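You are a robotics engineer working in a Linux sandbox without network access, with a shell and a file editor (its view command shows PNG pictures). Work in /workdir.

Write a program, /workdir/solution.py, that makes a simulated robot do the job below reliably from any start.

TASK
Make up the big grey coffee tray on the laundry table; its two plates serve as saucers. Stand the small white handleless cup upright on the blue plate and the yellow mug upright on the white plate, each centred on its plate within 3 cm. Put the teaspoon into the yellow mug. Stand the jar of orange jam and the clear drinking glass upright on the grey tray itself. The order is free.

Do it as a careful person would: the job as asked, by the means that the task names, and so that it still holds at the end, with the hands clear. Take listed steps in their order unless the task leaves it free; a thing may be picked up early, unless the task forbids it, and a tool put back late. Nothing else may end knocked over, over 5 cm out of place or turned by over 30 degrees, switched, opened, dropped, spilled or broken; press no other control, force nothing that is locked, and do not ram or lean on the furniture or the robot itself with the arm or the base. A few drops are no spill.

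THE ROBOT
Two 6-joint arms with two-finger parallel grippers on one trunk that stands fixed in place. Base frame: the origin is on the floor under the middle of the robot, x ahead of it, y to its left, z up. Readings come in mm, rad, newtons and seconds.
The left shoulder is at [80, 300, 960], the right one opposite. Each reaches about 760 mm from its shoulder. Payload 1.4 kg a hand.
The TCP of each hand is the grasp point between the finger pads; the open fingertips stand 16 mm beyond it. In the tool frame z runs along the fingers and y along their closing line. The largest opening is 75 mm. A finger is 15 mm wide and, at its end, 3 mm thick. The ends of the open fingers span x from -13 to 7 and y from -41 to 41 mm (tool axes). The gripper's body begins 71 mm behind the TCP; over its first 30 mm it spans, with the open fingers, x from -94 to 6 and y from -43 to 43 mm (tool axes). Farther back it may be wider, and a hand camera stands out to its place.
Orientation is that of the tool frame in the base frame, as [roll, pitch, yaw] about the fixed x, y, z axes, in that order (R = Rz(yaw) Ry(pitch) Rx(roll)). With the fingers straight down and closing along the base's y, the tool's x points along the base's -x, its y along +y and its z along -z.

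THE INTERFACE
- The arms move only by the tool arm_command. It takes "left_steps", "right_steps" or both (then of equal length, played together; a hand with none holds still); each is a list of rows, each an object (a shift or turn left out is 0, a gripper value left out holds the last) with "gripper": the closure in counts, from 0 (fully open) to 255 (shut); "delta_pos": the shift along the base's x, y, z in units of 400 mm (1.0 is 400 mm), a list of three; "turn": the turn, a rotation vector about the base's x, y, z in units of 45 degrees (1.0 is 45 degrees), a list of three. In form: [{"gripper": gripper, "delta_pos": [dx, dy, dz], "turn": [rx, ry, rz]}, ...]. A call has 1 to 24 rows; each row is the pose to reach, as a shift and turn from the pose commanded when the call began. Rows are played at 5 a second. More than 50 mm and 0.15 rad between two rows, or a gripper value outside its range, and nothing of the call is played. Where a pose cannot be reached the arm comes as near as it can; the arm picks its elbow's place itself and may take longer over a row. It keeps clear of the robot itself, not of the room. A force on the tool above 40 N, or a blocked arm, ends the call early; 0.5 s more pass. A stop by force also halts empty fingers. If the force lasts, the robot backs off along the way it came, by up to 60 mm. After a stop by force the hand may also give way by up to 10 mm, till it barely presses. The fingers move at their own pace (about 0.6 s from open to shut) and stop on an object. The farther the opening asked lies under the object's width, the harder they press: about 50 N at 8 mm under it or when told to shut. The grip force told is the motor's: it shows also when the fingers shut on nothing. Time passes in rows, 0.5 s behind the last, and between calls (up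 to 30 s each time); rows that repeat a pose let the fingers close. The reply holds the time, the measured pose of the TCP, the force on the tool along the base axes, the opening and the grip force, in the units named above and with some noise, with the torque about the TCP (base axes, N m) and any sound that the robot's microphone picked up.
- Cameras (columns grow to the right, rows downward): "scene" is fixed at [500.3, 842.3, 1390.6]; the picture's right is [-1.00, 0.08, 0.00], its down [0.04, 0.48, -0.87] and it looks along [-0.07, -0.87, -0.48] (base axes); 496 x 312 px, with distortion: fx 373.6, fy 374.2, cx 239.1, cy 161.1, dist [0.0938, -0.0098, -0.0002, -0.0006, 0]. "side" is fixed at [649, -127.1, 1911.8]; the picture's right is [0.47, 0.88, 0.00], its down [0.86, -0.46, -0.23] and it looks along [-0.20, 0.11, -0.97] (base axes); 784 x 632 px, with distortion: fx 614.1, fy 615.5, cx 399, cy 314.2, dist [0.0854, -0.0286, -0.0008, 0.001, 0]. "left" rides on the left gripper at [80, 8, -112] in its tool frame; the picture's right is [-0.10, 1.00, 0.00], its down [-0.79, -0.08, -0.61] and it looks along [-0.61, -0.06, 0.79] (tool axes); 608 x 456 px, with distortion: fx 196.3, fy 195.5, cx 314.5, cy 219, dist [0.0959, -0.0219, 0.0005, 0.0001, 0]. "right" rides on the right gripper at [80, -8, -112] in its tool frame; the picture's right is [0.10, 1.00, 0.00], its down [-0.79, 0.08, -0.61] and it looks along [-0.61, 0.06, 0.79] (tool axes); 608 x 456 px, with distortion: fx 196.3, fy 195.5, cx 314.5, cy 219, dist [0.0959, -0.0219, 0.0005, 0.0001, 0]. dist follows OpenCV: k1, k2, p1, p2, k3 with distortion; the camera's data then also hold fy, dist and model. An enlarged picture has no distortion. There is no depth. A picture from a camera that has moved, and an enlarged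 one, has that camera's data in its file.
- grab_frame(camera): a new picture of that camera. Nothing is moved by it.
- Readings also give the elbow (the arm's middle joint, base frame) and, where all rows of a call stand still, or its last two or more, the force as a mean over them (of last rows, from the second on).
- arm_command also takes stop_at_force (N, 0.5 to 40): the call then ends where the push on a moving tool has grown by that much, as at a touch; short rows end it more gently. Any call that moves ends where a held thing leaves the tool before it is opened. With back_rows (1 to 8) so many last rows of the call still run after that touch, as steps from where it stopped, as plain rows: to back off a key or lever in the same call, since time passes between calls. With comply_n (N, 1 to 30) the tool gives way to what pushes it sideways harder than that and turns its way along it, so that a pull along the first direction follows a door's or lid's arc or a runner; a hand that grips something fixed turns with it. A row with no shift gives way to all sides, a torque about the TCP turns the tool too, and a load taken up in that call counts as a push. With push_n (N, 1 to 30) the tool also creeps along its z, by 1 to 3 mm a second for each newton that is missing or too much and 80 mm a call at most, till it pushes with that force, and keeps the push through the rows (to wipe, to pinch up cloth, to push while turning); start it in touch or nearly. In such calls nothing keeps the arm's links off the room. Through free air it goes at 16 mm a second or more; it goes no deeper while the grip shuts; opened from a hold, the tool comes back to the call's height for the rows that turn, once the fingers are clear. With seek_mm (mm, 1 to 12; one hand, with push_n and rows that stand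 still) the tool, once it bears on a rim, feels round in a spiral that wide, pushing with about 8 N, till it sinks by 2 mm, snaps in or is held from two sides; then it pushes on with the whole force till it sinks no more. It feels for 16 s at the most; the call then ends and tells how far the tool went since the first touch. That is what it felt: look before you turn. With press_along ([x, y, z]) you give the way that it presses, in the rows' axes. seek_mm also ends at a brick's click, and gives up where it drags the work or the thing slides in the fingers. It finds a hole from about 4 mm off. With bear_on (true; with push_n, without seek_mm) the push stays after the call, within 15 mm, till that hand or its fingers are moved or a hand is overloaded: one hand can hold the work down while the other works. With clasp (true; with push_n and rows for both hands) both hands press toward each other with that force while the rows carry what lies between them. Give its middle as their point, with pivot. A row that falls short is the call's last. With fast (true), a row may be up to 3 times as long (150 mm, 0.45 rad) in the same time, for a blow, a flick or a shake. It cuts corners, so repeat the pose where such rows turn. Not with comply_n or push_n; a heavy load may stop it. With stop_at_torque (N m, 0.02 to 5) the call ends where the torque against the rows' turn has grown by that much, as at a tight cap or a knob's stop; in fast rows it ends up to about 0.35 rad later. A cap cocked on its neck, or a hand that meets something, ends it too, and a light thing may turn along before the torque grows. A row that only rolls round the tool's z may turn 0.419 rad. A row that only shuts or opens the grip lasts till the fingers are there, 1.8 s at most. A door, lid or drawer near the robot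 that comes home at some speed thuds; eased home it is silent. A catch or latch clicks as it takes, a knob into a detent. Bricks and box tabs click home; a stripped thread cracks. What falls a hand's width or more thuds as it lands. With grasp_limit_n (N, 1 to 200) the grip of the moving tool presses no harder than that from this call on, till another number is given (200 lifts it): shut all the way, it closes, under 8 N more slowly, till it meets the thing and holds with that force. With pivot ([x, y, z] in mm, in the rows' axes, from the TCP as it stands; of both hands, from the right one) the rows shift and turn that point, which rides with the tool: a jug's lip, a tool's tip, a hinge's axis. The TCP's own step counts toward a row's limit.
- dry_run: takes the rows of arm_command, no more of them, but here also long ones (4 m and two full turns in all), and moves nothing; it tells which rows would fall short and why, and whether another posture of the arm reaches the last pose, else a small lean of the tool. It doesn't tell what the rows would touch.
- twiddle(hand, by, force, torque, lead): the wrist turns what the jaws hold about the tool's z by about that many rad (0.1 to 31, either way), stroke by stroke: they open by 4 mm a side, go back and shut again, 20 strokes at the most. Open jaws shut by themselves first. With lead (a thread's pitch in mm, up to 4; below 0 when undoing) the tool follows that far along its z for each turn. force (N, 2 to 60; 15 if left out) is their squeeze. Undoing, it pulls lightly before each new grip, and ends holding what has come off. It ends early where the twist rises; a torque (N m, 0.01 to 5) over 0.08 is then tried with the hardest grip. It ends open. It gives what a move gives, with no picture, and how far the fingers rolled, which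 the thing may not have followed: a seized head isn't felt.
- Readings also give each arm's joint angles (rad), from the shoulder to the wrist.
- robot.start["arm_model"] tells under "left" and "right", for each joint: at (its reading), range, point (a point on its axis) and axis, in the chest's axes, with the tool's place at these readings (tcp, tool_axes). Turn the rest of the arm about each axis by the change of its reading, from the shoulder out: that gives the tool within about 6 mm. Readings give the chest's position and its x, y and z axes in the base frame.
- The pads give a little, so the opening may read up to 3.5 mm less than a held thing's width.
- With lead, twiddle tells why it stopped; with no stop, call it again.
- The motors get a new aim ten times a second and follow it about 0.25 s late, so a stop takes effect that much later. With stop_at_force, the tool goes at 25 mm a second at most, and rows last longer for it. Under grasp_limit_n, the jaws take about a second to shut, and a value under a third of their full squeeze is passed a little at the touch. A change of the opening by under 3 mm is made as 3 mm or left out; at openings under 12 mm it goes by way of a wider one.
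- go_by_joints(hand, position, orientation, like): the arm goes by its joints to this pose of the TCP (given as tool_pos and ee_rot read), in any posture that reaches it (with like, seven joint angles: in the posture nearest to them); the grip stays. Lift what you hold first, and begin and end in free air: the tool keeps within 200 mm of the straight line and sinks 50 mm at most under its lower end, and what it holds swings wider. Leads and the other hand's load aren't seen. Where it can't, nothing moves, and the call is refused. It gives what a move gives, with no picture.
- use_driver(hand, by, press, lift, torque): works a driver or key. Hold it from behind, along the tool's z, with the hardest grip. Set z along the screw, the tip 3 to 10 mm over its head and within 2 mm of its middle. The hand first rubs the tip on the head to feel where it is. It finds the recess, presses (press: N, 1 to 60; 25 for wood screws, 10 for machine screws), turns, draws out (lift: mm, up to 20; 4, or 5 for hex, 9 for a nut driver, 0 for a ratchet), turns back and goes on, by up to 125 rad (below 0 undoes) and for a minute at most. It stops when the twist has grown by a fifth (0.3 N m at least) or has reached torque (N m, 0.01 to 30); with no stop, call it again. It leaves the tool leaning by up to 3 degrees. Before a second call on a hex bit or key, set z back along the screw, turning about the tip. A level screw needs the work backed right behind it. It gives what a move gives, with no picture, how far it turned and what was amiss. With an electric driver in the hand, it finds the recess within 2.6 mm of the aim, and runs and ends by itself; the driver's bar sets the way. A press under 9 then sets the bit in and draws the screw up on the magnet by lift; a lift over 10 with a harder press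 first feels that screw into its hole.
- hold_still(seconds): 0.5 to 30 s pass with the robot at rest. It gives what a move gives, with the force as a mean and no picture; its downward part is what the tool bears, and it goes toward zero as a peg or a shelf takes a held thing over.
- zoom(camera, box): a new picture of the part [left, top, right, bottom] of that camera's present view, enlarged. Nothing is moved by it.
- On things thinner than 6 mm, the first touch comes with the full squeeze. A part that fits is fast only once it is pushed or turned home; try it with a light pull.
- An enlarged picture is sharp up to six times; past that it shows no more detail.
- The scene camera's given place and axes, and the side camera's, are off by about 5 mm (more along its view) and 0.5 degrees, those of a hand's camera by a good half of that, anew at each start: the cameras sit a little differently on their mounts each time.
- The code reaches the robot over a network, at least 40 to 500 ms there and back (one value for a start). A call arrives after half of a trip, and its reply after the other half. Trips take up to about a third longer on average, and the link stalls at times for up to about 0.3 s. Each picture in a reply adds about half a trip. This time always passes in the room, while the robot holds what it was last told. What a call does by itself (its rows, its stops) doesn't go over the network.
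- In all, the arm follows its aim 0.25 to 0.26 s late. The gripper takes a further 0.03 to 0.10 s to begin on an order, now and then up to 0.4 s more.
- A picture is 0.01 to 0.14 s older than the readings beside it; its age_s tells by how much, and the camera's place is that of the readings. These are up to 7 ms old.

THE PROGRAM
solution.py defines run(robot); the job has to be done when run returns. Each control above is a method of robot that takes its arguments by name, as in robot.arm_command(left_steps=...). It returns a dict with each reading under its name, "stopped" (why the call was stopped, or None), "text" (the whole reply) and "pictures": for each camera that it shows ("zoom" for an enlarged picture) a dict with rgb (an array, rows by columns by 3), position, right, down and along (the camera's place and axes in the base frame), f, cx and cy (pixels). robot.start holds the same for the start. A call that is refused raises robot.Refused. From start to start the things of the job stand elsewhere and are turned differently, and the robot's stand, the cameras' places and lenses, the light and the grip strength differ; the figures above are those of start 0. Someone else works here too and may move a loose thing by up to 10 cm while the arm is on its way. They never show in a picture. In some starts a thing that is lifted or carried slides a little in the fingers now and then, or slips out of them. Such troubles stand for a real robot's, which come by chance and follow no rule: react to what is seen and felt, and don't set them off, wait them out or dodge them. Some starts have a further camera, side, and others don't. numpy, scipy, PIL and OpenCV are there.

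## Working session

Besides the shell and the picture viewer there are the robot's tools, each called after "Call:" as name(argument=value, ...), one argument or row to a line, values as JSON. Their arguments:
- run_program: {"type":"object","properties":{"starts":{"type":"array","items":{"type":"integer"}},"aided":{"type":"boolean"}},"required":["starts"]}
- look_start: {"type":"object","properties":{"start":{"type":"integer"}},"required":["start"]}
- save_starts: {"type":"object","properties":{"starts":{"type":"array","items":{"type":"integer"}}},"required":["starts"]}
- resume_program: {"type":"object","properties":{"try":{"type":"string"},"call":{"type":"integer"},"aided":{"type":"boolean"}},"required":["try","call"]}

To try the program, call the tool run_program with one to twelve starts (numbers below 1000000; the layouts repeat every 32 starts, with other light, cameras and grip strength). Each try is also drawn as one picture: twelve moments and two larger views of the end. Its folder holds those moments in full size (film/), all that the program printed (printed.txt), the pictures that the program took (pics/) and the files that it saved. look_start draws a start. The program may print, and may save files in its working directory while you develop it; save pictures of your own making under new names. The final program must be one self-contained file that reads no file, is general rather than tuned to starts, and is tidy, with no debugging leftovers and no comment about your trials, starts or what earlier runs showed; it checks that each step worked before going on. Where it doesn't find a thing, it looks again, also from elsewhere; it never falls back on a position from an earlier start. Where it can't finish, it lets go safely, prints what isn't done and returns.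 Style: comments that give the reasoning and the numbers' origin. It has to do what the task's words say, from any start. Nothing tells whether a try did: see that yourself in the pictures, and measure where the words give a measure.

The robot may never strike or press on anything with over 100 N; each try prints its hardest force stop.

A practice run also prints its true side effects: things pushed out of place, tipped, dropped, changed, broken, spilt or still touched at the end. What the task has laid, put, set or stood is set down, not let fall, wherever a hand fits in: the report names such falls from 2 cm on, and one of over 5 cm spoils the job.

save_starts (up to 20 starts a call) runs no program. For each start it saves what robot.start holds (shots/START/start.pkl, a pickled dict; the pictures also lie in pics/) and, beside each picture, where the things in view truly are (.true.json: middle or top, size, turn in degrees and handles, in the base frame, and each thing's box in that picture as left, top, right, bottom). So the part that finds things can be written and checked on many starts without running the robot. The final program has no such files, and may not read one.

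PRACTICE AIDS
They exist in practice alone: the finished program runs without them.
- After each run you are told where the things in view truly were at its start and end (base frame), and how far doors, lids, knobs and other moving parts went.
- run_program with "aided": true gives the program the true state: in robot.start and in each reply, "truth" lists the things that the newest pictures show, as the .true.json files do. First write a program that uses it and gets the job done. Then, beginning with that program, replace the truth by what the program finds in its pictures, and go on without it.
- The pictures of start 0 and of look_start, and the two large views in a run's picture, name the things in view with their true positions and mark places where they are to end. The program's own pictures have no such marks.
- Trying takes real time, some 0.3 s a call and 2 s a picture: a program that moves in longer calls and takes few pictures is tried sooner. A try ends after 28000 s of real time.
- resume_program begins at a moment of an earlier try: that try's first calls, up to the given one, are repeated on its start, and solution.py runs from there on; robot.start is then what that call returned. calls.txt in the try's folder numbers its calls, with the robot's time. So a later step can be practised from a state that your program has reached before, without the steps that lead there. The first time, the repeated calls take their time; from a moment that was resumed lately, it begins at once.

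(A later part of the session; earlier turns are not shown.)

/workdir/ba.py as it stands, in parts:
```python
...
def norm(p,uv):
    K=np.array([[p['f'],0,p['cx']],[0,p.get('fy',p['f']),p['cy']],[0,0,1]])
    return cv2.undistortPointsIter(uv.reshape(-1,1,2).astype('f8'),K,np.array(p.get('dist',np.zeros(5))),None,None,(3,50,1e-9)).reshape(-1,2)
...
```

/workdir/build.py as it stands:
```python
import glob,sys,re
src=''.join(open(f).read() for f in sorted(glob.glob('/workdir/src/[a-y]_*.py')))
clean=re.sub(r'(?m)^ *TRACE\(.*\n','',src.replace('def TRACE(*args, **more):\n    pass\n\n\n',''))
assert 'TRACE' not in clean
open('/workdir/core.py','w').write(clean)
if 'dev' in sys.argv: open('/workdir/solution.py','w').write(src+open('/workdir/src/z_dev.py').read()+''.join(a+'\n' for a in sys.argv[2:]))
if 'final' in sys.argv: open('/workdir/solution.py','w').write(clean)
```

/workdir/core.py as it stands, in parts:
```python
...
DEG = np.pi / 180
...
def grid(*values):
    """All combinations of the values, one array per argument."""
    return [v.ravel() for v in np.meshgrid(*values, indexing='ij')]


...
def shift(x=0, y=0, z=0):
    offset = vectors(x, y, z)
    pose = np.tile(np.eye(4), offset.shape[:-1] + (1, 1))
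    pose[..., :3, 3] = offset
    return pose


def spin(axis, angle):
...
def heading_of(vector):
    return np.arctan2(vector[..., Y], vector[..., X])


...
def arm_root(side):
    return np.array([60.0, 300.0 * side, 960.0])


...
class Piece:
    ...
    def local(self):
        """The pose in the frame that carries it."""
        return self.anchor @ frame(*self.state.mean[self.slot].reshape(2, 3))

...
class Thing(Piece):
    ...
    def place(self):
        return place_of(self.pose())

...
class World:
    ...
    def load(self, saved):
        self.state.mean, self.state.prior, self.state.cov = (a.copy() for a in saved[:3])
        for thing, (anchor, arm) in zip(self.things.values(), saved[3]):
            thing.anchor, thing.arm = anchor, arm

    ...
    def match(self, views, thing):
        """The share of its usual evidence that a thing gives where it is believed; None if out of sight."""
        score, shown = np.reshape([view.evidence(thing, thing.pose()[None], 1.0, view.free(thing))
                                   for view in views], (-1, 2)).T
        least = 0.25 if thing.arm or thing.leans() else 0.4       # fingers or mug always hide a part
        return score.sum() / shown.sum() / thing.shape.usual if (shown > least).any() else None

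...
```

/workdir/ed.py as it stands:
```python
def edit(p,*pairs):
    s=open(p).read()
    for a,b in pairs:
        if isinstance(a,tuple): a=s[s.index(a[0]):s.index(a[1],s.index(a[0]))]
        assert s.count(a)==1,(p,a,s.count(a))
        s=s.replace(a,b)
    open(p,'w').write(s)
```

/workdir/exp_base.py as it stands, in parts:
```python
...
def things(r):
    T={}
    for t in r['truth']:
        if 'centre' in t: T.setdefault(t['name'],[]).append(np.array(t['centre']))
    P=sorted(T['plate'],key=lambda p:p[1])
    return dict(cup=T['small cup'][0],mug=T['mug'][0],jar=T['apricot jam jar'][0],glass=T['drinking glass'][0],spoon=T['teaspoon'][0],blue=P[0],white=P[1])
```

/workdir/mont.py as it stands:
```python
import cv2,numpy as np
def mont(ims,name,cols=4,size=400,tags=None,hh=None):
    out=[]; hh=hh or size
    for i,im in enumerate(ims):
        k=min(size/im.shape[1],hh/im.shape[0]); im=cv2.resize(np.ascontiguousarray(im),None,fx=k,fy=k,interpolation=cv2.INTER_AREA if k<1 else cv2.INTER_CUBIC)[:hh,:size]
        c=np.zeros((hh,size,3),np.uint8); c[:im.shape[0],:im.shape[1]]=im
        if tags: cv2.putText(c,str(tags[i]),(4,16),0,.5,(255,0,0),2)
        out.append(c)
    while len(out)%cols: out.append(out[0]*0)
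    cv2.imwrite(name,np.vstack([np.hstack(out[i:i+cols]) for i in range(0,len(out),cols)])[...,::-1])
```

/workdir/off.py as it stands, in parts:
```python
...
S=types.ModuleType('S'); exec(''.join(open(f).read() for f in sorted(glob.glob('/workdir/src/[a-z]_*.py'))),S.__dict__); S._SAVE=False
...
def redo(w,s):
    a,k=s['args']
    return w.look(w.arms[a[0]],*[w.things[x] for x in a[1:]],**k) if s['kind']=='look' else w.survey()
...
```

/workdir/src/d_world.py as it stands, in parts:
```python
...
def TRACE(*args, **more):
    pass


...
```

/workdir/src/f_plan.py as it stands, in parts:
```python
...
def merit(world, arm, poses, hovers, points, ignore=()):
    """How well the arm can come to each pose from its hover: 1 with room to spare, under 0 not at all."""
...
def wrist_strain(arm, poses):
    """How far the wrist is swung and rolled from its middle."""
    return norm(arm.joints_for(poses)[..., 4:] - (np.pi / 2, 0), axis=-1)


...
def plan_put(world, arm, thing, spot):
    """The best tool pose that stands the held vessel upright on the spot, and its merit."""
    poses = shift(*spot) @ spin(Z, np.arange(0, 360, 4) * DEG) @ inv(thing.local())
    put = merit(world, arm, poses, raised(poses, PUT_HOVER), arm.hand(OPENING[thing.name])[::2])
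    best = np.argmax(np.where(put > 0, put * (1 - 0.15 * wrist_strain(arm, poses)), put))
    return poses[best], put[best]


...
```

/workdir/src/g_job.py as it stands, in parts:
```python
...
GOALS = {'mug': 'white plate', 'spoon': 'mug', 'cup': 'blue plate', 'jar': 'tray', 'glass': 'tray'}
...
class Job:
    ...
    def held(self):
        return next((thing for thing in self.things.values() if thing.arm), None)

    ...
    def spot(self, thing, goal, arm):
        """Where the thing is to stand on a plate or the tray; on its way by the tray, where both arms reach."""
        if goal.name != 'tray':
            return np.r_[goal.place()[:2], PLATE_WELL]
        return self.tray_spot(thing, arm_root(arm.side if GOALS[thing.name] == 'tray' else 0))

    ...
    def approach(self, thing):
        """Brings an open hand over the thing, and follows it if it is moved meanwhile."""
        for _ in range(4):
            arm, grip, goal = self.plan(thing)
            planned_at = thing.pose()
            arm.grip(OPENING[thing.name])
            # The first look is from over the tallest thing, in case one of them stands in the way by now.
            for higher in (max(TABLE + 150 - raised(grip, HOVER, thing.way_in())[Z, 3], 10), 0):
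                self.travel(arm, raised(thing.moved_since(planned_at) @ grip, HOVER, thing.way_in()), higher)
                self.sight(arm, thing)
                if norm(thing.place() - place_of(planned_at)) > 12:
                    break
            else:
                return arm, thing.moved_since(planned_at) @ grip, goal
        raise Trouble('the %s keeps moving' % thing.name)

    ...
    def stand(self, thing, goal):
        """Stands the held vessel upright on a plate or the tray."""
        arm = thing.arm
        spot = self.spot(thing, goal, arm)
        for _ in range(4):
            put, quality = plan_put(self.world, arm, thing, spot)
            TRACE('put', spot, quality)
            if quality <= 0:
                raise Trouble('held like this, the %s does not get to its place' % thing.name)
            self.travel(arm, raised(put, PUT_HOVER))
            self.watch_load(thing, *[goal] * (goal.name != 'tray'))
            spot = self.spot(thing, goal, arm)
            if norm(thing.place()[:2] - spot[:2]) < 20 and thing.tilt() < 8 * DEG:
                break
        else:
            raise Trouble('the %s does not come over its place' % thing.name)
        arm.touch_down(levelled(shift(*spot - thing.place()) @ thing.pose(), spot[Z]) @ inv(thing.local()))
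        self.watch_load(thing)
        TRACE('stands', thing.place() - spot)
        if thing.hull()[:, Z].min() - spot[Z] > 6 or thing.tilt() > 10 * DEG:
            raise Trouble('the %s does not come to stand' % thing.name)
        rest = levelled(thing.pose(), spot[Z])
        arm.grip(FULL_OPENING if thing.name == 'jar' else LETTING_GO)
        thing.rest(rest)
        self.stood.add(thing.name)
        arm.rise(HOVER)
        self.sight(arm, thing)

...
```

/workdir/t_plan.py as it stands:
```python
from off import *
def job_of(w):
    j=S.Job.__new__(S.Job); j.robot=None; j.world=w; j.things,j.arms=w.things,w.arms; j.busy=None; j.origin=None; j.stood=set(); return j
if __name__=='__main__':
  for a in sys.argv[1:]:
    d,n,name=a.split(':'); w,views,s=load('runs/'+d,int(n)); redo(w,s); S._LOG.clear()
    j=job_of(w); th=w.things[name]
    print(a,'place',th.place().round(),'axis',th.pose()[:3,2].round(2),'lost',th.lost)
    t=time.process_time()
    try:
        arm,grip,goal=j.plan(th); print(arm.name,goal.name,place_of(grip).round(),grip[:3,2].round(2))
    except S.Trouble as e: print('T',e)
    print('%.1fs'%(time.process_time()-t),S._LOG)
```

```bash
cd /workdir && grep -n "plan .* cup\|width\|TROUBLE\|^put\|HELD\|^miss" runs/026_start4801/trace.txt | sed -E 's/(look#[0-9]+ [a-z]+ n=[0-9]+):.*; ([a-z]+ [^;]*HELD[^;]*).*/\1 \2/' | cut -c1-160; cat off.py
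```

```text
26:miss [-0.16 -0.85 -0.48]
28:width mug 7.8
32:look#4 left n=1 mug 1.37[-2,5,1] HELD tilt 0.6(2) at [56.0, 31.0, 51.0]
33:put [631.34  50.36 868.5 ] 1.0
36:look#5 left n=1 mug 1.23[1,4,2] HELD tilt 2.2(3) at [55.0, 31.0, 51.0]
43:look#6 left n=1 mug 1.08[0,5,2] HELD tilt 1.2(2) at [55.0, 31.0, 51.0]
64:miss [-0.58 -0.2  -0.98]
66:width spoon 7.1
70:look#11 right n=5 spoon 1.14[1,4,0] HELD tilt 2.1(1) x[0.98, 0.02, 0.17] z[0.17, -0.03, -0.98] at [30.0, 1.0, 22.0]
75:look#12 right n=5 spoon 1.02[0,2,-1] HELD tilt 86.7(87) x[0.98, 0.02, 0.18] z[0.18, -0.03, -0.98] at [30.0, 0.0, 21.0]
80:look#13 right n=5 spoon 1.01[1,3,-1] HELD tilt 86.2(87) x[0.98, 0.03, 0.17] z[0.17, -0.05, -0.98] at [30.0, -0.0, 22.0]
91:plan right cup 1 35 336 1.0 1.0
92:plan left cup 1 0 0 -1.24 -1.24
100:miss [-0.81  0.49 -0.24]
102:width cup 5.1
104:look#18 right n=1: cup 1.18[1,3,1] HELD tilt 2.6(2) at [39.0, 33.0, 61.0]
105:put [ 631.28 -162.43  868.5 ] -0.25
106:TROUBLE held like this, the cup does not get to its place
108:put [ 631.28 -162.43  868.5 ] -0.25
109:TROUBLE held like this, the cup does not get to its place
121:plan right cup 1 35 336 1.0 1.0
122:plan left cup 1 0 0 -1.23 -1.23
131:miss [-1.22  1.68 -2.55]
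133:width cup 5.5
135:look#23 right n=1: cup 1.15[-1,3,1] HELD tilt 2.5(2) at [41.0, 33.0, 57.0]
136:put [ 631.22 -162.67  868.5 ] 0.74
138:look#24 right n=1 cup 1.25[-1,4,1] HELD tilt 1.2(1) at [41.0, 32.0, 58.0]
144:look#25 right n=1 cup 0.87[0,3,1] HELD tilt 0.8(0) at [40.0, 33.0, 58.0]
161:miss [-1.03 -1.58 -0.56]
163:width jar 60.3
166:look#30 left n=1 jar 1.08[1,3,1] HELD tilt 1.5(2) at [48.0, -0.0, 91.0]
167:put [460.97 -22.   864.  ] 1.0
169:look#31 left n=1 jar 1.25[1,2,1] HELD tilt 0.9(0) at [48.0, -0.0, 91.0]
175:look#32 left n=1 jar 1.23[1,2,1] HELD tilt 0.4(0) at [48.0, -0.0, 91.0]
189:miss [-0.99 -0.16 -0.01]
191:width glass 5.1
193:look#37 left n=2 glass 1.21[-2,5,2] HELD tilt 1.2(1) at [52.0, -32.0, 83.0]
194:put [460.76  98.39 864.  ] 1.0
196:look#38 left n=2 glass 1.25[0,2,1] HELD tilt 1.1(1) at [52.0, -32.0, 84.0]
204:look#39 left n=2 glass 1.18[0,2,0] HELD tilt 0.4(1) at [52.0, -32.0, 84.0]
"""offline: rebuild a World at a recorded look"""
import pickle,glob,cv2,numpy as np,types,sys,time
from mont import mont
S=types.ModuleType('S'); exec(''.join(open(f).read() for f in sorted(glob.glob('/workdir/src/[a-z]_*.py'))),S.__dict__); S._SAVE=False
globals().update({k:v for k,v in S.__dict__.items() if not k.startswith('__')})
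class Fake:
    def __init__(s,start,pics): s.start,s.pics,s.used=start,pics,set()
    def grab_frame(s,camera):
        c=[p for n,k,p in s.pics if n=='grab_frame' and k['camera']==camera]
        return {'pictures':{camera:c[0]}}
    def zoom(s,camera,box):
        c=[(np.abs(np.subtract(k['box'],box)).sum(),i) for i,(n,k,p) in enumerate(s.pics) if n=='zoom' and k['camera']==camera]
        if not c: raise KeyError(camera)
        return {'pictures':{'zoom':s.pics[min(c)[1]][2]}}
def snaps(d): return pickle.load(open(d+'/snaps.pkl','rb'))
def load(d,n):
    start,sn,pics=snaps(d); s=[x for x in sn if x['n']==n][0]
    fs=[f for f in sorted(glob.glob(d+'/pics/*.png')) if not f.split('/')[-1].startswith('000')]
    assert len(fs)==len(pics),(len(fs),len(pics))
    rd=lambda f:np.ascontiguousarray(cv2.imread(f)[...,::-1])
    for c,p in start['pictures'].items(): p['rgb']=rd(f'{d}/pics/000_{c}.png')
    mine=[(a,k,dict(p,rgb=rd(f))) for (a,k,p),f in list(zip(pics,fs))[s['pic']:s.get('end',len(pics))]]
    w=S.World(Fake(start,mine)); w.state.mean,w.state.prior,w.state.cov=[a.copy() for a in s['state']]
    for k,(a,arm,lost) in s['things'].items(): t=w.things[k]; t.anchor,t.arm,t.lost=a,arm and w.arms[arm],lost
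    for k,v in s['arms'].items(): w.arms[k].joints,w.arms[k].opening,w.arms[k].read=v
    w.aligned=list(s['aligned']); S._TRUTH.clear(); S._TRUTH.update(s['truth'])
    views=[S.View(p,w.cameras[k['camera']]) for a,k,p in mine]
    for v,(a,k,p) in zip(views,mine): v.name=k['camera']+('' if a=='grab_frame' else 'Z')
    w.refresh(views)
    return w,views,s
def redo(w,s):
    a,k=s['args']
    return w.look(w.arms[a[0]],*[w.things[x] for x in a[1:]],**k) if s['kind']=='look' else w.survey()
def show(w,views,cols=3,W=560,tags=None): mont([S._draw(w,v) for v in views],'v/a.png',cols,W,tags,W*3//4)
```

```bash
cd /workdir && python3 - <<'EOF'
import glob,re
# planned quality against the quality found once the thing is held
rows=[]
for f in sorted(glob.glob('runs/0[12][0-9]_start*/trace.txt')):
    if int(f.split('/')[1][:3])<17: continue
    last={}
    L=open(f).read().split('\n'); cur=None
    for l in L:
        m=re.match(r'plan (left|right) (mug|cup|jar|glass) (-?\d) (-?\d+) (\d+) (\S+) (\S+)',l)
        if m and float(m[7])>0: last[m[2]]=(m[1],int(m[3]),int(m[4]),float(m[7]))
        m=re.match(r'width (\w+)',l)
        if m: cur=m[1]; first=True
        m=re.match(r'put \[.*\] (\S+)',l)
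        if m and cur in last and first:
            rows.append((cur,)+last[cur]+(float(m[1]),f.split('/')[1])); first=False
import numpy as np
for n in ('mug','cup','jar','glass'):
    r=[x for x in rows if x[0]==n]; q=np.array([x[5] for x in r])
    print(n,len(r),'quantiles',np.percentile(q,[0,5,10,25,50]).round(2))
    for x in sorted(r,key=lambda x:x[5])[:8]: print('   ',x)
EOF
```

```text
mug 53 quantiles [-1.25  1.    1.    1.    1.  ]
    ('mug', 'left', 1, 50, 0.87, -1.25, '023_start100')
    ('mug', 'left', 1, 45, 1.0, 0.36, '020_start74')
    ('mug', 'left', -1, 35, 0.97, 1.0, '017_start34')
    ('mug', 'left', 1, 50, 1.0, 1.0, '017_start37')
    ('mug', 'left', 1, 45, 1.0, 1.0, '017_start38')
    ('mug', 'left', 1, 50, 1.0, 1.0, '017_start39')
    ('mug', 'left', 1, 45, 1.0, 1.0, '018_start16')
    ('mug', 'left', -1, 40, 0.95, 1.0, '018_start22')
cup 46 quantiles [-0.25  0.39  0.5   0.98  1.  ]
    ('cup', 'right', 1, 35, 1.0, -0.25, '026_start4801')
    ('cup', 'right', 1, 35, 1.0, 0.27, '019_start65')
    ('cup', 'right', 1, 35, 1.0, 0.38, '022_start97')
    ('cup', 'right', 1, 35, 1.0, 0.41, '023_start129')
    ('cup', 'right', 1, 35, 1.0, 0.5, '020_start81')
    ('cup', 'right', -1, 40, 1.0, 0.5, '022_start103')
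    ('cup', 'right', -1, 35, 1.0, 0.64, '023_start133')
    ('cup', 'right', -1, 35, 1.0, 0.65, '018_start37')
jar 59 quantiles [-1.22 -1.22  1.    1.    1.  ]
    ('jar', 'left', 1, 25, 0.95, -1.22, '019_start64')
    ('jar', 'left', 1, 25, 1.0, -1.22, '019_start64')
    ('jar', 'left', 1, 25, 1.0, -1.22, '019_start64')
    ('jar', 'left', 1, 25, 1.0, -1.22, '019_start64')
    ('jar', 'right', 1, 60, 0.49, 0.99, '017_start32')
    ('jar', 'left', 1, 30, 1.0, 0.99, '021_start96')
    ('jar', 'right', 1, 45, 1.0, 1.0, '017_start20')
    ('jar', 'left', 1, 30, 1.0, 1.0, '017_start21')
glass 50 quantiles [0.95 1.   1.   1.   1.  ]
    ('glass', 'left', -1, 30, 1.0, 0.95, '022_start101')
    ('glass', 'left', -1, 30, 1.0, 1.0, '017_start32')
    ('glass', 'right', 1, 60, 0.46, 1.0, '017_start34')
    ('glass', 'left', -1, 25, 1.0, 1.0, '017_start37')
    ('glass', 'left', -1, 25, 1.0, 1.0, '018_start16')
    ('glass', 'left', 1, 40, 1.0, 1.0, '018_start22')
    ('glass', 'left', 1, 25, 1.0, 1.0, '018_start35')
    ('glass', 'left', -1, 25, 1.0, 1.0, '018_start37')
```

```bash
cd /workdir && cat > /tmp/e2.py <<'EOF'
from ed import edit
edit('src/f_plan.py',
('''    """The best tool pose that stands the held vessel upright on the spot, and its merit."""
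    poses = shift(*spot) @ spin(Z, np.arange(0, 360, 4) * DEG) @ inv(thing.local())
''','''    """The best tool pose that stands the held vessel upright on the spot, its offset from there, and its merit.

    The plates lie near the end of the reach, so a vessel that has swung in the fingers may stand short of
    the spot, by up to a third of the 30 mm allowed.
    """
    heading, short = grid(np.arange(0, 360, 4) * DEG, (0, 5, 10))
    offsets = np.outer(short, spin(Z, heading_of(arm_root(arm.side) - spot))[:3, X])
    poses = shift(*(spot + offsets).T) @ spin(Z, heading) @ inv(thing.local())
'''),
('''    best = np.argmax(np.where(put > 0, put * (1 - 0.15 * wrist_strain(arm, poses)), put))
    return poses[best], put[best]
''','''    best = np.argmax(np.where(put > 0, put * (1 - 0.15 * wrist_strain(arm, poses) - 0.04 * short), put))
    return poses[best], offsets[best], put[best]
'''))
edit('src/g_job.py',
('''        spot = self.spot(thing, goal, arm)
        for _ in range(4):
            put, quality = plan_put(self.world, arm, thing, spot)
            TRACE('put', spot, quality)
''','''        for _ in range(4):
            put, offset, quality = plan_put(self.world, arm, thing, self.spot(thing, goal, arm))
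            TRACE('put', offset, quality)
'''),
('''            spot = self.spot(thing, goal, arm)
            if norm(thing.place()''','''            spot = self.spot(thing, goal, arm) + offset
            if norm(thing.place()'''))
EOF
PYTHONPATH=. python3 /tmp/e2.py && cat > t_put.py <<'EOF'
from t_plan import *
import re
for d in sys.argv[1:]:
    L=open('runs/'+d+'/trace.txt').read().split('\n')
    for i,l in enumerate(L):
        if l.startswith('put ') and L[i-1].startswith('look#'):
            n=int(re.match(r'look#(\d+)',L[i-1])[1]); w,views,s=load('runs/'+d,n)
            try: redo(w,s)
            except KeyError: continue
            j=job_of(w); th=j.held(); goal=w.things[S.GOALS[th.name]]
            t=time.process_time(); put,off,q=S.plan_put(w,th.arm,th,j.spot(th,goal,th.arm))
            print(d,n,th.name,'was',l.split()[-1],'now',off.round(),round(q,2),'%.1fs'%(time.process_time()-t))
EOF
python3 t_put.py 026_start4801 023_start100 023_start129 020_start74 022_start103
```

```text
026_start4801 4 mug was 1.0 now [-0.  0.  0.] 1.0 0.0s
026_start4801 18 cup was -0.25 now [-10.  -2.   0.] 0.83 0.0s
026_start4801 23 cup was 0.74 now [-5. -1.  0.] 1.0 0.0s
026_start4801 30 jar was 1.0 now [-0.  0.  0.] 1.0 0.0s
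026_start4801 37 glass was 1.0 now [-0.  0.  0.] 1.0 0.1s
023_start100 4 mug was -1.25 now [-0.  0.  0.] -1.25 0.0s
023_start100 9 mug was 1.0 now [-0.  0.  0.] 1.0 0.0s
023_start100 23 cup was 1.0 now [-0. -0.  0.] 1.0 0.0s
023_start100 30 jar was 1.0 now [-0.  0.  0.] 1.0 0.0s
023_start100 37 glass was 1.0 now [-0.  0.  0.] 1.0 0.0s
023_start129 4 mug was 1.0 now [-0.  0.  0.] 1.0 0.0s
023_start129 18 cup was 0.41 now [-5. -1.  0.] 0.86 0.0s
023_start129 25 jar was 1.0 now [-0.  0.  0.] 1.0 0.0s
023_start129 32 glass was 1.0 now [-0.  0.  0.] 1.0 0.1s
020_start74 4 mug was 0.36 now [-0.  0.  0.] 1.0 0.0s
020_start74 5 mug was 1.0 now [-0.  0.  0.] 1.0 0.0s
020_start74 19 cup was 1.0 now [-0. -0.  0.] 1.0 0.0s
020_start74 26 jar was 1.0 now [-0.  0.  0.] 1.0 0.0s
020_start74 33 glass was 1.0 now [-0.  0.  0.] 1.0 0.1s
022_start103 4 mug was 1.0 now [-0.  0.  0.] 1.0 0.0s
022_start103 34 cup was 0.5 now [-5. -1.  0.] 0.95 0.0s
022_start103 41 jar was 1.0 now [-0.  0.  0.] 1.0 0.0s
022_start103 48 glass was 1.0 now [-0.  0.  0.] 1.0 0.1s
```

```bash
cd /workdir && cp -r src bak/src_027 && python3 build.py final && python3 -c "import solution; print('imports')" && cp solution.py bak/final_027.py && awk 'length>120' solution.py | wc -l; grep -n -i "TRACE\|pickle\|truth\|debug\|trial\|earlier\|todo\|practice\| runs\b" solution.py; grep -n -i "\bstarts\?\b" solution.py | cut -c1-150; python3 -m pyflakes solution.py 2>&1 | head; diff bak/final_025.py solution.py
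```

```text
imports
0
414:    prior and cov hold what earlier pictures told; mean is the best guess with the present ones.
25:    """A step did not go as planned; the caller looks again and starts it anew."""
106:# Link lengths and joint ranges are those of robot.start["arm_model"], less its fixed third joint.
194:def stroke(start, end, count):
196:    start, along = np.atleast_2d(start)[:, None], np.atleast_2d(np.subtract(end, start))[:, None]
197:    points = start + along * (np.arange(count)[:, None] + 0.5) / count
719:        for name, picture in robot.start['pictures'].items():
754:        whole = View(self.robot.start['pictures'][name], camera)
1131:        self.note(robot.start)
1133:        self.camera.put(inv(self.read) @ camera_pose(robot.start['pictures'][name]), spread(3, 0.3), self)
1207:        start = self.pose()
1208:        self.follow(self.joints_for(np.array([blend(start, goal, s) for s in (0.25, 0.5, 0.75, 1)])), step)
python3.13: No module named pyflakes
1410,1411c1410,1417
<     """The best tool pose that stands the held vessel upright on the spot, and its merit."""
<     poses = shift(*spot) @ spin(Z, np.arange(0, 360, 4) * DEG) @ inv(thing.local())
---
>     """The best tool pose that stands the held vessel upright on the spot, its offset from there, and its merit.
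> 
>     The plates lie near the end of the reach, so a vessel that has swung in the fingers may stand short of
>     the spot, by up to a third of the 30 mm allowed.
>     """
>     heading, short = grid(np.arange(0, 360, 4) * DEG, (0, 5, 10))
>     offsets = np.outer(short, spin(Z, heading_of(arm_root(arm.side) - spot))[:3, X])
>     poses = shift(*(spot + offsets).T) @ spin(Z, heading) @ inv(thing.local())
1413,1414c1419,1420
<     best = np.argmax(np.where(put > 0, put * (1 - 0.15 * wrist_strain(arm, poses)), put))
<     return poses[best], put[best]
---
>     best = np.argmax(np.where(put > 0, put * (1 - 0.15 * wrist_strain(arm, poses) - 0.04 * short), put))
>     return poses[best], offsets[best], put[best]
1632d1637
<         spot = self.spot(thing, goal, arm)
1634c1639
<             put, quality = plan_put(self.world, arm, thing, spot)
---
>             put, offset, quality = plan_put(self.world, arm, thing, self.spot(thing, goal, arm))
1639c1644
<             spot = self.spot(thing, goal, arm)
---
>             spot = self.spot(thing, goal, arm) + offset
```

Call:
run_program(
  starts=[20001,20008,20009,20010,20011,20012,20013,20014],
  aided=false,
)

```text
start 20001: the program ran to its end; ended at 198 s after 205 calls; force stops 0; side effects: none; picture: runs/027_start20001/film.png
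truly, at the start (base frame, mm): small cup middle [598.0, -457.0, 899.0], turned 134.0 degrees; plate middle [630.0, -166.0, 875.0], turned 90.0 degrees; mug middle [584.0, 392.0, 901.0], turned 90.0 degrees; plate middle [630.0, 46.0, 875.0], turned 90.0 degrees; teaspoon middle [450.0, -60.0, 871.0], turned 90.0 degrees; apricot jam jar middle [410.0, 280.0, 911.0], turned -167.0 degrees; drip tray top [570.0, -60.0, 864.0], turned 90.0 degrees; drinking glass middle [616.0, 225.0, 913.0], turned 5.0 degrees; lid middle [410.0, 280.0, 959.0], turned -167.0 degrees; coin middle [700.0, -470.0, 861.0], turned 90.0 degrees; brass bangle middle [720.0, 495.0, 870.0], turned 90.0 degrees; thread drawer middle [623.0, 540.0, 668.0], slid to 0.0 (shut 0.0, open 368.0); denim patch middle [733.0, 352.0, 861.0], its own corners [[673.0, 438.0, 862.0], [662.0, 280.0, 862.0], [789.0, 268.0, 863.0], [800.0, 426.0, 861.0]], 100% lying open; notions tray middle [720.0, 520.0, 880.0], turned -90.0 degrees; peg drawer middle [623.0, -600.0, 668.0], slid to 0.0 (shut 0.0, open 368.0); rolled sports sock pair middle [712.0, -347.0, 883.0]
truly, at the end (base frame, mm): small cup middle [630.0, -166.0, 908.0], turned 142.0 degrees; plate middle [631.0, -166.0, 875.0], turned 90.0 degrees; mug middle [640.0, 61.0, 910.0], turned 74.0 degrees; plate middle [631.0, 46.0, 875.0], turned 90.0 degrees; teaspoon middle [659.0, 56.0, 939.0], turned -157.0 degrees; apricot jam jar middle [460.0, -24.0, 915.0], turned 158.0 degrees; drip tray top [571.0, -59.0, 864.0], turned 90.0 degrees; drinking glass middle [463.0, 94.0, 917.0], turned -13.0 degrees; lid middle [460.0, -24.0, 963.0], turned 158.0 degrees
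truly, parts that move: thread drawer slides from 0 (shut) to 368 (open) mm: 0 at the start, 0 to 0 on the way, 0 at the end; peg drawer slides from 0 (shut) to 368 (open) mm: 0 at the start, 0 to 0 on the way, 0 at the end; bobbin winder slider slides from 0 (shut) to 30 (open) mm: 0 at the start, 0 to 0 on the way, 0 at the end; button press lever turns from -55 (shut) to 0 (open) degrees: -55 at the start, -55 to -55 on the way, -55 at the end; ultrasonic start button slides from 0 (shut) to 4 (open) mm: -0 at the start, -0 to -0 on the way, -0 at the end; ultrasonic cleaner lid turns from 0 (shut) to 100 (open) degrees: -0 at the start, -0 to -0 on the way, -0 at the end
The tray is made up.

start 20008: the program ran to its end; ended at 232 s after 200 calls; force stops 0; side effects: none; picture: runs/027_start20008/film.png
truly, at the start (base frame, mm): small cup middle [491.0, -379.0, 899.0], turned 118.0 degrees; plate middle [630.0, -166.0, 875.0], turned 90.0 degrees; mug middle [609.0, 401.0, 901.0], turned 90.0 degrees; plate middle [630.0, 46.0, 875.0], turned 90.0 degrees; teaspoon middle [450.0, -60.0, 871.0], turned 90.0 degrees; apricot jam jar middle [413.0, 294.0, 911.0], turned -110.0 degrees; drip tray top [570.0, -60.0, 864.0], turned 90.0 degrees; drinking glass middle [557.0, 261.0, 913.0], turned 52.0 degrees; lid middle [413.0, 294.0, 959.0], turned -110.0 degrees; coin middle [700.0, -470.0, 861.0], turned 90.0 degrees; brass bangle middle [720.0, 495.0, 870.0], turned 90.0 degrees; thread drawer middle [623.0, 540.0, 668.0], slid to 0.0 (shut 0.0, open 368.0); peg drawer middle [623.0, -600.0, 668.0], slid to 0.0 (shut 0.0, open 368.0); notions tray middle [720.0, 520.0, 880.0], turned -90.0 degrees; denim patch middle [733.0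, 352.0, 861.0], its own corners [[673.0, 438.0, 862.0], [662.0, 280.0, 862.0], [789.0, 268.0, 863.0], [800.0, 426.0, 861.0]], 100% lying open; rolled sports sock pair middle [712.0, -347.0, 883.0]
truly, at the end (base frame, mm): small cup middle [632.0, -165.0, 908.0], turned 117.0 degrees; plate middle [630.0, -166.0, 875.0], turned 90.0 degrees; mug middle [633.0, 64.0, 910.0], turned 91.0 degrees; plate middle [630.0, 46.0, 875.0], turned 90.0 degrees; teaspoon middle [646.0, 50.0, 930.0], turned -161.0 degrees; apricot jam jar middle [459.0, -26.0, 915.0], turned -149.0 degrees; drip tray top [571.0, -60.0, 864.0], turned 90.0 degrees; drinking glass middle [460.0, 94.0, 917.0], turned 25.0 degrees; lid middle [459.0, -26.0, 963.0], turned -149.0 degrees
truly, parts that move: thread drawer slides from 0 (shut) to 368 (open) mm: 0 at the start, 0 to 0 on the way, 0 at the end; peg drawer slides from 0 (shut) to 368 (open) mm: 0 at the start, 0 to 0 on the way, 0 at the end; bobbin winder slider slides from 0 (shut) to 30 (open) mm: 0 at the start, 0 to 0 on the way, 0 at the end; button press lever turns from -55 (shut) to 0 (open) degrees: -55 at the start, -55 to -55 on the way, -55 at the end; ultrasonic start button slides from 0 (shut) to 4 (open) mm: -0 at the start, -0 to -0 on the way, -0 at the end; ultrasonic cleaner lid turns from 0 (shut) to 100 (open) degrees: -0 at the start, -0 to -0 on the way, -0 at the end
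The tray is made up.

start 20009: the program ran to its end; ended at 229 s after 228 calls; force stops 0; side effects: none; picture: runs/027_start20009/film.png
truly, at the start (base frame, mm): small cup middle [450.0, -413.0, 899.0], turned -97.0 degrees; plate middle [580.0, -216.0, 875.0], turned 90.0 degrees; mug middle [564.0, 336.0, 901.0], turned 90.0 degrees; plate middle [580.0, -4.0, 875.0], turned 90.0 degrees; teaspoon middle [400.0, -110.0, 871.0], turned 90.0 degrees; apricot jam jar middle [382.0, 250.0, 911.0], turned -50.0 degrees; drip tray top [520.0, -110.0, 864.0], turned 90.0 degrees; drinking glass middle [490.0, 196.0, 913.0], turned 84.0 degrees; lid middle [382.0, 250.0, 959.0], turned -50.0 degrees; brass bangle middle [670.0, 445.0, 870.0], turned 90.0 degrees; notions tray middle [670.0, 470.0, 880.0], turned -90.0 degrees; thread drawer middle [573.0, 490.0, 668.0], slid to 0.0 (shut 0.0, open 368.0); denim patch middle [683.0, 302.0, 861.0], its own corners [[623.0, 388.0, 862.0], [612.0, 230.0, 862.0], [739.0, 218.0, 863.0], [750.0, 376.0, 861.0]], 100% lying open; steel bobbin middle [670.0, 590.0, 869.0], turned -90.0 degrees; peg drawer middle [573.0, -650.0, 668.0], slid to 0.0 (shut 0.0, open 368.0); rolled sports sock pair middle [662.0, -397.0, 883.0]
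truly, at the end (base frame, mm): small cup middle [585.0, -215.0, 908.0], turned -57.0 degrees; plate middle [582.0, -215.0, 875.0], turned 90.0 degrees; mug middle [585.0, 16.0, 910.0], turned 79.0 degrees; plate middle [582.0, -3.0, 875.0], turned 90.0 degrees; teaspoon middle [560.0, -19.0, 939.0], turned 51.0 degrees; apricot jam jar middle [411.0, -73.0, 915.0], turned -87.0 degrees; drip tray top [522.0, -109.0, 864.0], turned 90.0 degrees; drinking glass middle [415.0, 43.0, 917.0], turned 65.0 degrees; lid middle [411.0, -73.0, 963.0], turned -87.0 degrees; drip tray middle [522.0, -109.0, 869.0], turned 90.0 degrees
truly, parts that move: thread drawer slides from 0 (shut) to 368 (open) mm: 0 at the start, 0 to 0 on the way, 0 at the end; peg drawer slides from 0 (shut) to 368 (open) mm: 0 at the start, 0 to 0 on the way, 0 at the end; bobbin winder slider slides from 0 (shut) to 30 (open) mm: 0 at the start, 0 to 0 on the way, 0 at the end; button press lever turns from -55 (shut) to 0 (open) degrees: -55 at the start, -55 to -55 on the way, -55 at the end; ultrasonic start button slides from 0 (shut) to 4 (open) mm: -0 at the start, -0 to -0 on the way, -0 at the end; ultrasonic cleaner lid turns from 0 (shut) to 100 (open) degrees: -0 at the start, -0 to -0 on the way, -0 at the end
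The tray is made up.

start 20010: the program ran to its end; ended at 222 s after 208 calls; force stops 0; side effects: none; picture: runs/027_start20010/film.png
truly, at the start (base frame, mm): small cup middle [443.0, -436.0, 899.0], turned 145.0 degrees; plate middle [580.0, -216.0, 875.0], turned 90.0 degrees; mug middle [487.0, 435.0, 901.0], turned 90.0 degrees; plate middle [580.0, -4.0, 875.0], turned 90.0 degrees; teaspoon middle [400.0, -110.0, 871.0], turned 90.0 degrees; apricot jam jar middle [409.0, 193.0, 911.0], turned -110.0 degrees; drip tray top [520.0, -110.0, 864.0], turned 90.0 degrees; drinking glass middle [566.0, 176.0, 913.0], turned -86.0 degrees; lid middle [409.0, 193.0, 959.0], turned -111.0 degrees; denim patch middle [683.0, 302.0, 861.0], its own corners [[623.0, 388.0, 862.0], [612.0, 230.0, 862.0], [739.0, 218.0, 863.0], [750.0, 376.0, 861.0]], 100% lying open; brass bangle middle [670.0, 445.0, 870.0], turned 90.0 degrees; notions tray middle [670.0, 470.0, 880.0], turned -90.0 degrees; thread drawer middle [573.0, 490.0, 668.0], slid to 0.0 (shut 0.0, open 368.0); coin middle [650.0, -520.0, 861.0], turned 90.0 degrees; steel bobbin middle [670.0, 590.0, 869.0], turned -90.0 degrees; rolled sports sock pair middle [662.0, -397.0, 883.0]
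truly, at the end (base frame, mm): small cup middle [583.0, -215.0, 908.0], turned 173.0 degrees; plate middle [582.0, -215.0, 875.0], turned 90.0 degrees; mug middle [595.0, 8.0, 910.0], turned 31.0 degrees; plate middle [582.0, -3.0, 875.0], turned 90.0 degrees; teaspoon middle [591.0, 6.0, 930.0], turned -150.0 degrees; apricot jam jar middle [414.0, -75.0, 915.0], turned -138.0 degrees; drip tray top [523.0, -109.0, 864.0], turned 90.0 degrees; drinking glass middle [413.0, 44.0, 917.0], turned -114.0 degrees; lid middle [414.0, -75.0, 963.0], turned -138.0 degrees; drip tray middle [523.0, -109.0, 869.0], turned 90.0 degrees
truly, parts that move: thread drawer slides from 0 (shut) to 368 (open) mm: 0 at the start, 0 to 0 on the way, 0 at the end; bobbin winder slider slides from 0 (shut) to 30 (open) mm: 0 at the start, 0 to 0 on the way, 0 at the end; ultrasonic start button slides from 0 (shut) to 4 (open) mm: -0 at the start, -0 to -0 on the way, -0 at the end; button press lever turns from -55 (shut) to 0 (open) degrees: -55 at the start, -55 to -55 on the way, -55 at the end; ultrasonic cleaner lid turns from 0 (shut) to 100 (open) degrees: -0 at the start, -0 to -0 on the way, -0 at the end
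The tray is made up.

start 20011: the program ran to its end; ended at 218 s after 199 calls; force stops 0; side effects: none; picture: runs/027_start20011/film.png
truly, at the start (base frame, mm): small cup middle [551.0, -342.0, 899.0], turned 125.0 degrees; plate middle [630.0, -66.0, 875.0], turned 90.0 degrees; mug middle [538.0, 443.0, 901.0], turned 90.0 degrees; plate middle [630.0, 146.0, 875.0], turned 90.0 degrees; teaspoon middle [450.0, 40.0, 871.0], turned 90.0 degrees; apricot jam jar middle [435.0, 375.0, 911.0], turned -142.0 degrees; drip tray top [570.0, 40.0, 864.0], turned 90.0 degrees; drinking glass middle [570.0, 320.0, 913.0], turned 90.0 degrees; lid middle [435.0, 375.0, 959.0], turned -142.0 degrees; peg drawer middle [623.0, -500.0, 668.0], slid to 0.0 (shut 0.0, open 368.0); coin middle [700.0, -370.0, 861.0], turned 90.0 degrees; drip tray middle [570.0, 40.0, 869.0], turned 90.0 degrees; rolled sports sock pair middle [712.0, -247.0, 883.0]; pink flannel middle [812.0, -561.0, 863.0], its own corners [[669.0, -435.0, 864.0], [683.0, -694.0, 863.0], [946.0, -683.0, 864.0], [931.0, -423.0, 863.0]], 100% lying open; rolled sports sock pair middle [809.0, -327.0, 884.0]
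truly, at the end (base frame, mm): small cup middle [633.0, -65.0, 908.0], turned 167.0 degrees; plate middle [631.0, -66.0, 875.0], turned 90.0 degrees; mug middle [626.0, 161.0, 910.0], turned 124.0 degrees; plate middle [631.0, 146.0, 875.0], turned 90.0 degrees; teaspoon middle [613.0, 137.0, 939.0], turned 32.0 degrees; apricot jam jar middle [461.0, 76.0, 915.0], turned -180.0 degrees; drip tray top [572.0, 41.0, 864.0], turned 90.0 degrees; drinking glass middle [464.0, 195.0, 917.0], turned 60.0 degrees; lid middle [461.0, 76.0, 963.0], turned -180.0 degrees
truly, parts that move: peg drawer slides from 0 (shut) to 368 (open) mm: 0 at the start, 0 to 0 on the way, 0 at the end; bobbin winder slider slides from 0 (shut) to 30 (open) mm: 0 at the start, 0 to 0 on the way, 0 at the end; button press lever turns from -55 (shut) to 0 (open) degrees: -55 at the start, -55 to -55 on the way, -55 at the end; thread drawer slides from 0 (shut) to 368 (open) mm: 0 at the start, 0 to 0 on the way, 0 at the end; ultrasonic start button slides from 0 (shut) to 4 (open) mm: -0 at the start, -0 to -0 on the way, -0 at the end; ultrasonic cleaner lid turns from 0 (shut) to 100 (open) degrees: -0 at the start, -0 to -0 on the way, -0 at the end
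The tray is made up.

start 20012: the program ran to its end; ended at 222 s after 196 calls; force stops 0; side effects: none; picture: runs/027_start20012/film.png
truly, at the start (base frame, mm): small cup middle [569.0, -479.0, 899.0], turned 131.0 degrees; plate middle [630.0, -166.0, 875.0], turned 90.0 degrees; mug middle [509.0, 456.0, 901.0], turned 90.0 degrees; plate middle [630.0, 46.0, 875.0], turned 90.0 degrees; teaspoon middle [450.0, -60.0, 871.0], turned 90.0 degrees; apricot jam jar middle [443.0, 333.0, 911.0], turned -111.0 degrees; drip tray top [570.0, -60.0, 864.0], turned 90.0 degrees; drinking glass middle [581.0, 236.0, 913.0], turned 89.0 degrees; lid middle [443.0, 333.0, 959.0], turned -111.0 degrees; coin middle [700.0, -470.0, 861.0], turned 90.0 degrees; peg drawer middle [623.0, -600.0, 668.0], slid to 0.0 (shut 0.0, open 368.0); rolled sports sock pair middle [712.0, -347.0, 883.0]; denim patch middle [733.0, 352.0, 861.0], its own corners [[673.0, 438.0, 862.0], [662.0, 280.0, 862.0], [789.0, 268.0, 863.0], [800.0, 426.0, 861.0]], 100% lying open
truly, at the end (base frame, mm): small cup middle [632.0, -165.0, 908.0], turned 163.0 degrees; plate middle [630.0, -166.0, 875.0], turned 90.0 degrees; mug middle [622.0, 62.0, 910.0], turned 117.0 degrees; plate middle [630.0, 46.0, 875.0], turned 90.0 degrees; teaspoon middle [625.0, 72.0, 939.0], turned -77.0 degrees; apricot jam jar middle [456.0, -23.0, 915.0], turned -159.0 degrees; drip tray top [570.0, -60.0, 864.0], turned 90.0 degrees; drinking glass middle [460.0, 94.0, 917.0], turned 63.0 degrees; lid middle [456.0, -23.0, 963.0], turned -159.0 degrees
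truly, parts that move: peg drawer slides from 0 (shut) to 368 (open) mm: 0 at the start, 0 to 0 on the way, 0 at the end; thread drawer slides from 0 (shut) to 368 (open) mm: 0 at the start, 0 to 0 on the way, 0 at the end; ultrasonic start button slides from 0 (shut) to 4 (open) mm: -0 at the start, -0 to -0 on the way, -0 at the end; button press lever turns from -55 (shut) to 0 (open) degrees: -55 at the start, -55 to -55 on the way, -55 at the end; ultrasonic cleaner lid turns from 0 (shut) to 100 (open) degrees: -0 at the start, -0 to -0 on the way, -0 at the end; bobbin winder slider slides from 0 (shut) to 30 (open) mm: 0 at the start, 0 to 0 on the way, 0 at the end
The tray is made up.

start 20013: the program ran to its end; ended at 247 s after 196 calls; force stops 0; side effects: none; picture: runs/027_start20013/film.png
truly, at the start (base frame, mm): small cup middle [448.0, -442.0, 899.0], turned -93.0 degrees; plate middle [580.0, -216.0, 875.0], turned 90.0 degrees; mug middle [535.0, 435.0, 901.0], turned 90.0 degrees; plate middle [580.0, -4.0, 875.0], turned 90.0 degrees; teaspoon middle [400.0, -110.0, 871.0], turned 90.0 degrees; apricot jam jar middle [396.0, 266.0, 911.0], turned 26.0 degrees; drip tray top [520.0, -110.0, 864.0], turned 90.0 degrees; drinking glass middle [520.0, 170.0, 913.0], turned 90.0 degrees; lid middle [396.0, 266.0, 959.0], turned 25.0 degrees; denim patch middle [683.0, 302.0, 861.0], its own corners [[623.0, 388.0, 862.0], [612.0, 230.0, 862.0], [739.0, 218.0, 863.0], [750.0, 376.0, 861.0]], 100% lying open; brass bangle middle [670.0, 445.0, 870.0], turned 90.0 degrees; notions tray middle [670.0, 470.0, 880.0], turned -90.0 degrees; thread drawer middle [573.0, 490.0, 668.0], slid to 0.0 (shut 0.0, open 368.0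); button blank middle [720.0, 50.0, 862.0], turned 90.0 degrees; steel bobbin middle [670.0, 590.0, 869.0], turned -90.0 degrees; button blank middle [760.0, 60.0, 862.0], turned 90.0 degrees
truly, at the end (base frame, mm): small cup middle [582.0, -214.0, 908.0], turned -67.0 degrees; plate middle [581.0, -215.0, 875.0], turned 90.0 degrees; mug middle [597.0, 5.0, 910.0], turned 39.0 degrees; plate middle [581.0, -3.0, 875.0], turned 90.0 degrees; teaspoon middle [597.0, -3.0, 930.0], turned -158.0 degrees; apricot jam jar middle [412.0, -74.0, 915.0], turned -10.0 degrees; drip tray top [522.0, -109.0, 864.0], turned 90.0 degrees; drinking glass middle [412.0, 46.0, 917.0], turned 72.0 degrees; lid middle [412.0, -74.0, 963.0], turned -10.0 degrees; drip tray middle [522.0, -109.0, 869.0], turned 90.0 degrees
truly, parts that move: thread drawer slides from 0 (shut) to 368 (open) mm: 0 at the start, 0 to 0 on the way, 0 at the end; bobbin winder slider slides from 0 (shut) to 30 (open) mm: 0 at the start, 0 to 0 on the way, 0 at the end; button press lever turns from -55 (shut) to 0 (open) degrees: -55 at the start, -55 to -55 on the way, -55 at the end; ultrasonic start button slides from 0 (shut) to 4 (open) mm: -0 at the start, -0 to -0 on the way, -0 at the end; ultrasonic cleaner lid turns from 0 (shut) to 100 (open) degrees: -0 at the start, -0 to -0 on the way, -0 at the end; peg drawer slides from 0 (shut) to 368 (open) mm: 0 at the start, 0 to 0 on the way, 0 at the end
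The tray is made up.

start 20014: the program ran to its end; ended at 274 s after 239 calls; force stops 0; side effects: none; picture: runs/027_start20014/film.png
truly, at the start (base frame, mm): small cup middle [582.0, -432.0, 899.0], turned -54.0 degrees; plate middle [630.0, -166.0, 875.0], turned 90.0 degrees; mug middle [594.0, 472.0, 901.0], turned 90.0 degrees; plate middle [630.0, 46.0, 875.0], turned 90.0 degrees; teaspoon middle [450.0, -60.0, 871.0], turned 90.0 degrees; apricot jam jar middle [459.0, 278.0, 911.0], turned -73.0 degrees; drip tray top [570.0, -60.0, 864.0], turned 90.0 degrees; drinking glass middle [570.0, 220.0, 913.0], turned 90.0 degrees; lid middle [459.0, 278.0, 959.0], turned -73.0 degrees; coin middle [700.0, -470.0, 861.0], turned 90.0 degrees; peg drawer middle [623.0, -600.0, 668.0], slid to 0.0 (shut 0.0, open 368.0); rolled sports sock pair middle [712.0, -347.0, 883.0]; denim patch middle [733.0, 352.0, 861.0], its own corners [[673.0, 438.0, 862.0], [662.0, 280.0, 862.0], [789.0, 268.0, 863.0], [800.0, 426.0, 861.0]], 100% lying open; drip tray middle [570.0, -60.0, 869.0], turned 90.0 degrees
truly, at the end (base frame, mm): small cup middle [633.0, -163.0, 908.0], turned -32.0 degrees; plate middle [632.0, -165.0, 875.0], turned 90.0 degrees; mug middle [644.0, 59.0, 910.0], turned 37.0 degrees; plate middle [632.0, 47.0, 875.0], turned 90.0 degrees; teaspoon middle [641.0, 55.0, 930.0], turned -157.0 degrees; apricot jam jar middle [464.0, -25.0, 915.0], turned -114.0 degrees; drip tray top [573.0, -59.0, 864.0], turned 90.0 degrees; drinking glass middle [463.0, 95.0, 917.0], turned 65.0 degrees; lid middle [464.0, -25.0, 963.0], turned -114.0 degrees
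truly, parts that move: peg drawer slides from 0 (shut) to 368 (open) mm: 0 at the start, 0 to 0 on the way, 0 at the end; bobbin winder slider slides from 0 (shut) to 30 (open) mm: 0 at the start, 0 to 0 on the way, 0 at the end; sewing speed slider slides from 0 (shut) to 30 (open) mm: 0 at the start, 0 to 0 on the way, 0 at the end; thread drawer slides from 0 (shut) to 368 (open) mm: 0 at the start, 0 to 0 on the way, 0 at the end; ultrasonic start button slides from 0 (shut) to 4 (open) mm: -0 at the start, -0 to -0 on the way, -0 at the end; ultrasonic cleaner lid turns from 0 (shut) to 100 (open) degrees: -0 at the start, -0 to -0 on the way, -0 at the end; button press lever turns from -55 (shut) to 0 (open) degrees: -55 at the start, -55 to -55 on the way, -55 at the end
Trouble: the left arm stopped: stopped in row 7 (left hand): the held thing left the tool; the commanded pose is now the measured one
Trouble: the fingers do not hold the jar
The tray is made up.
```

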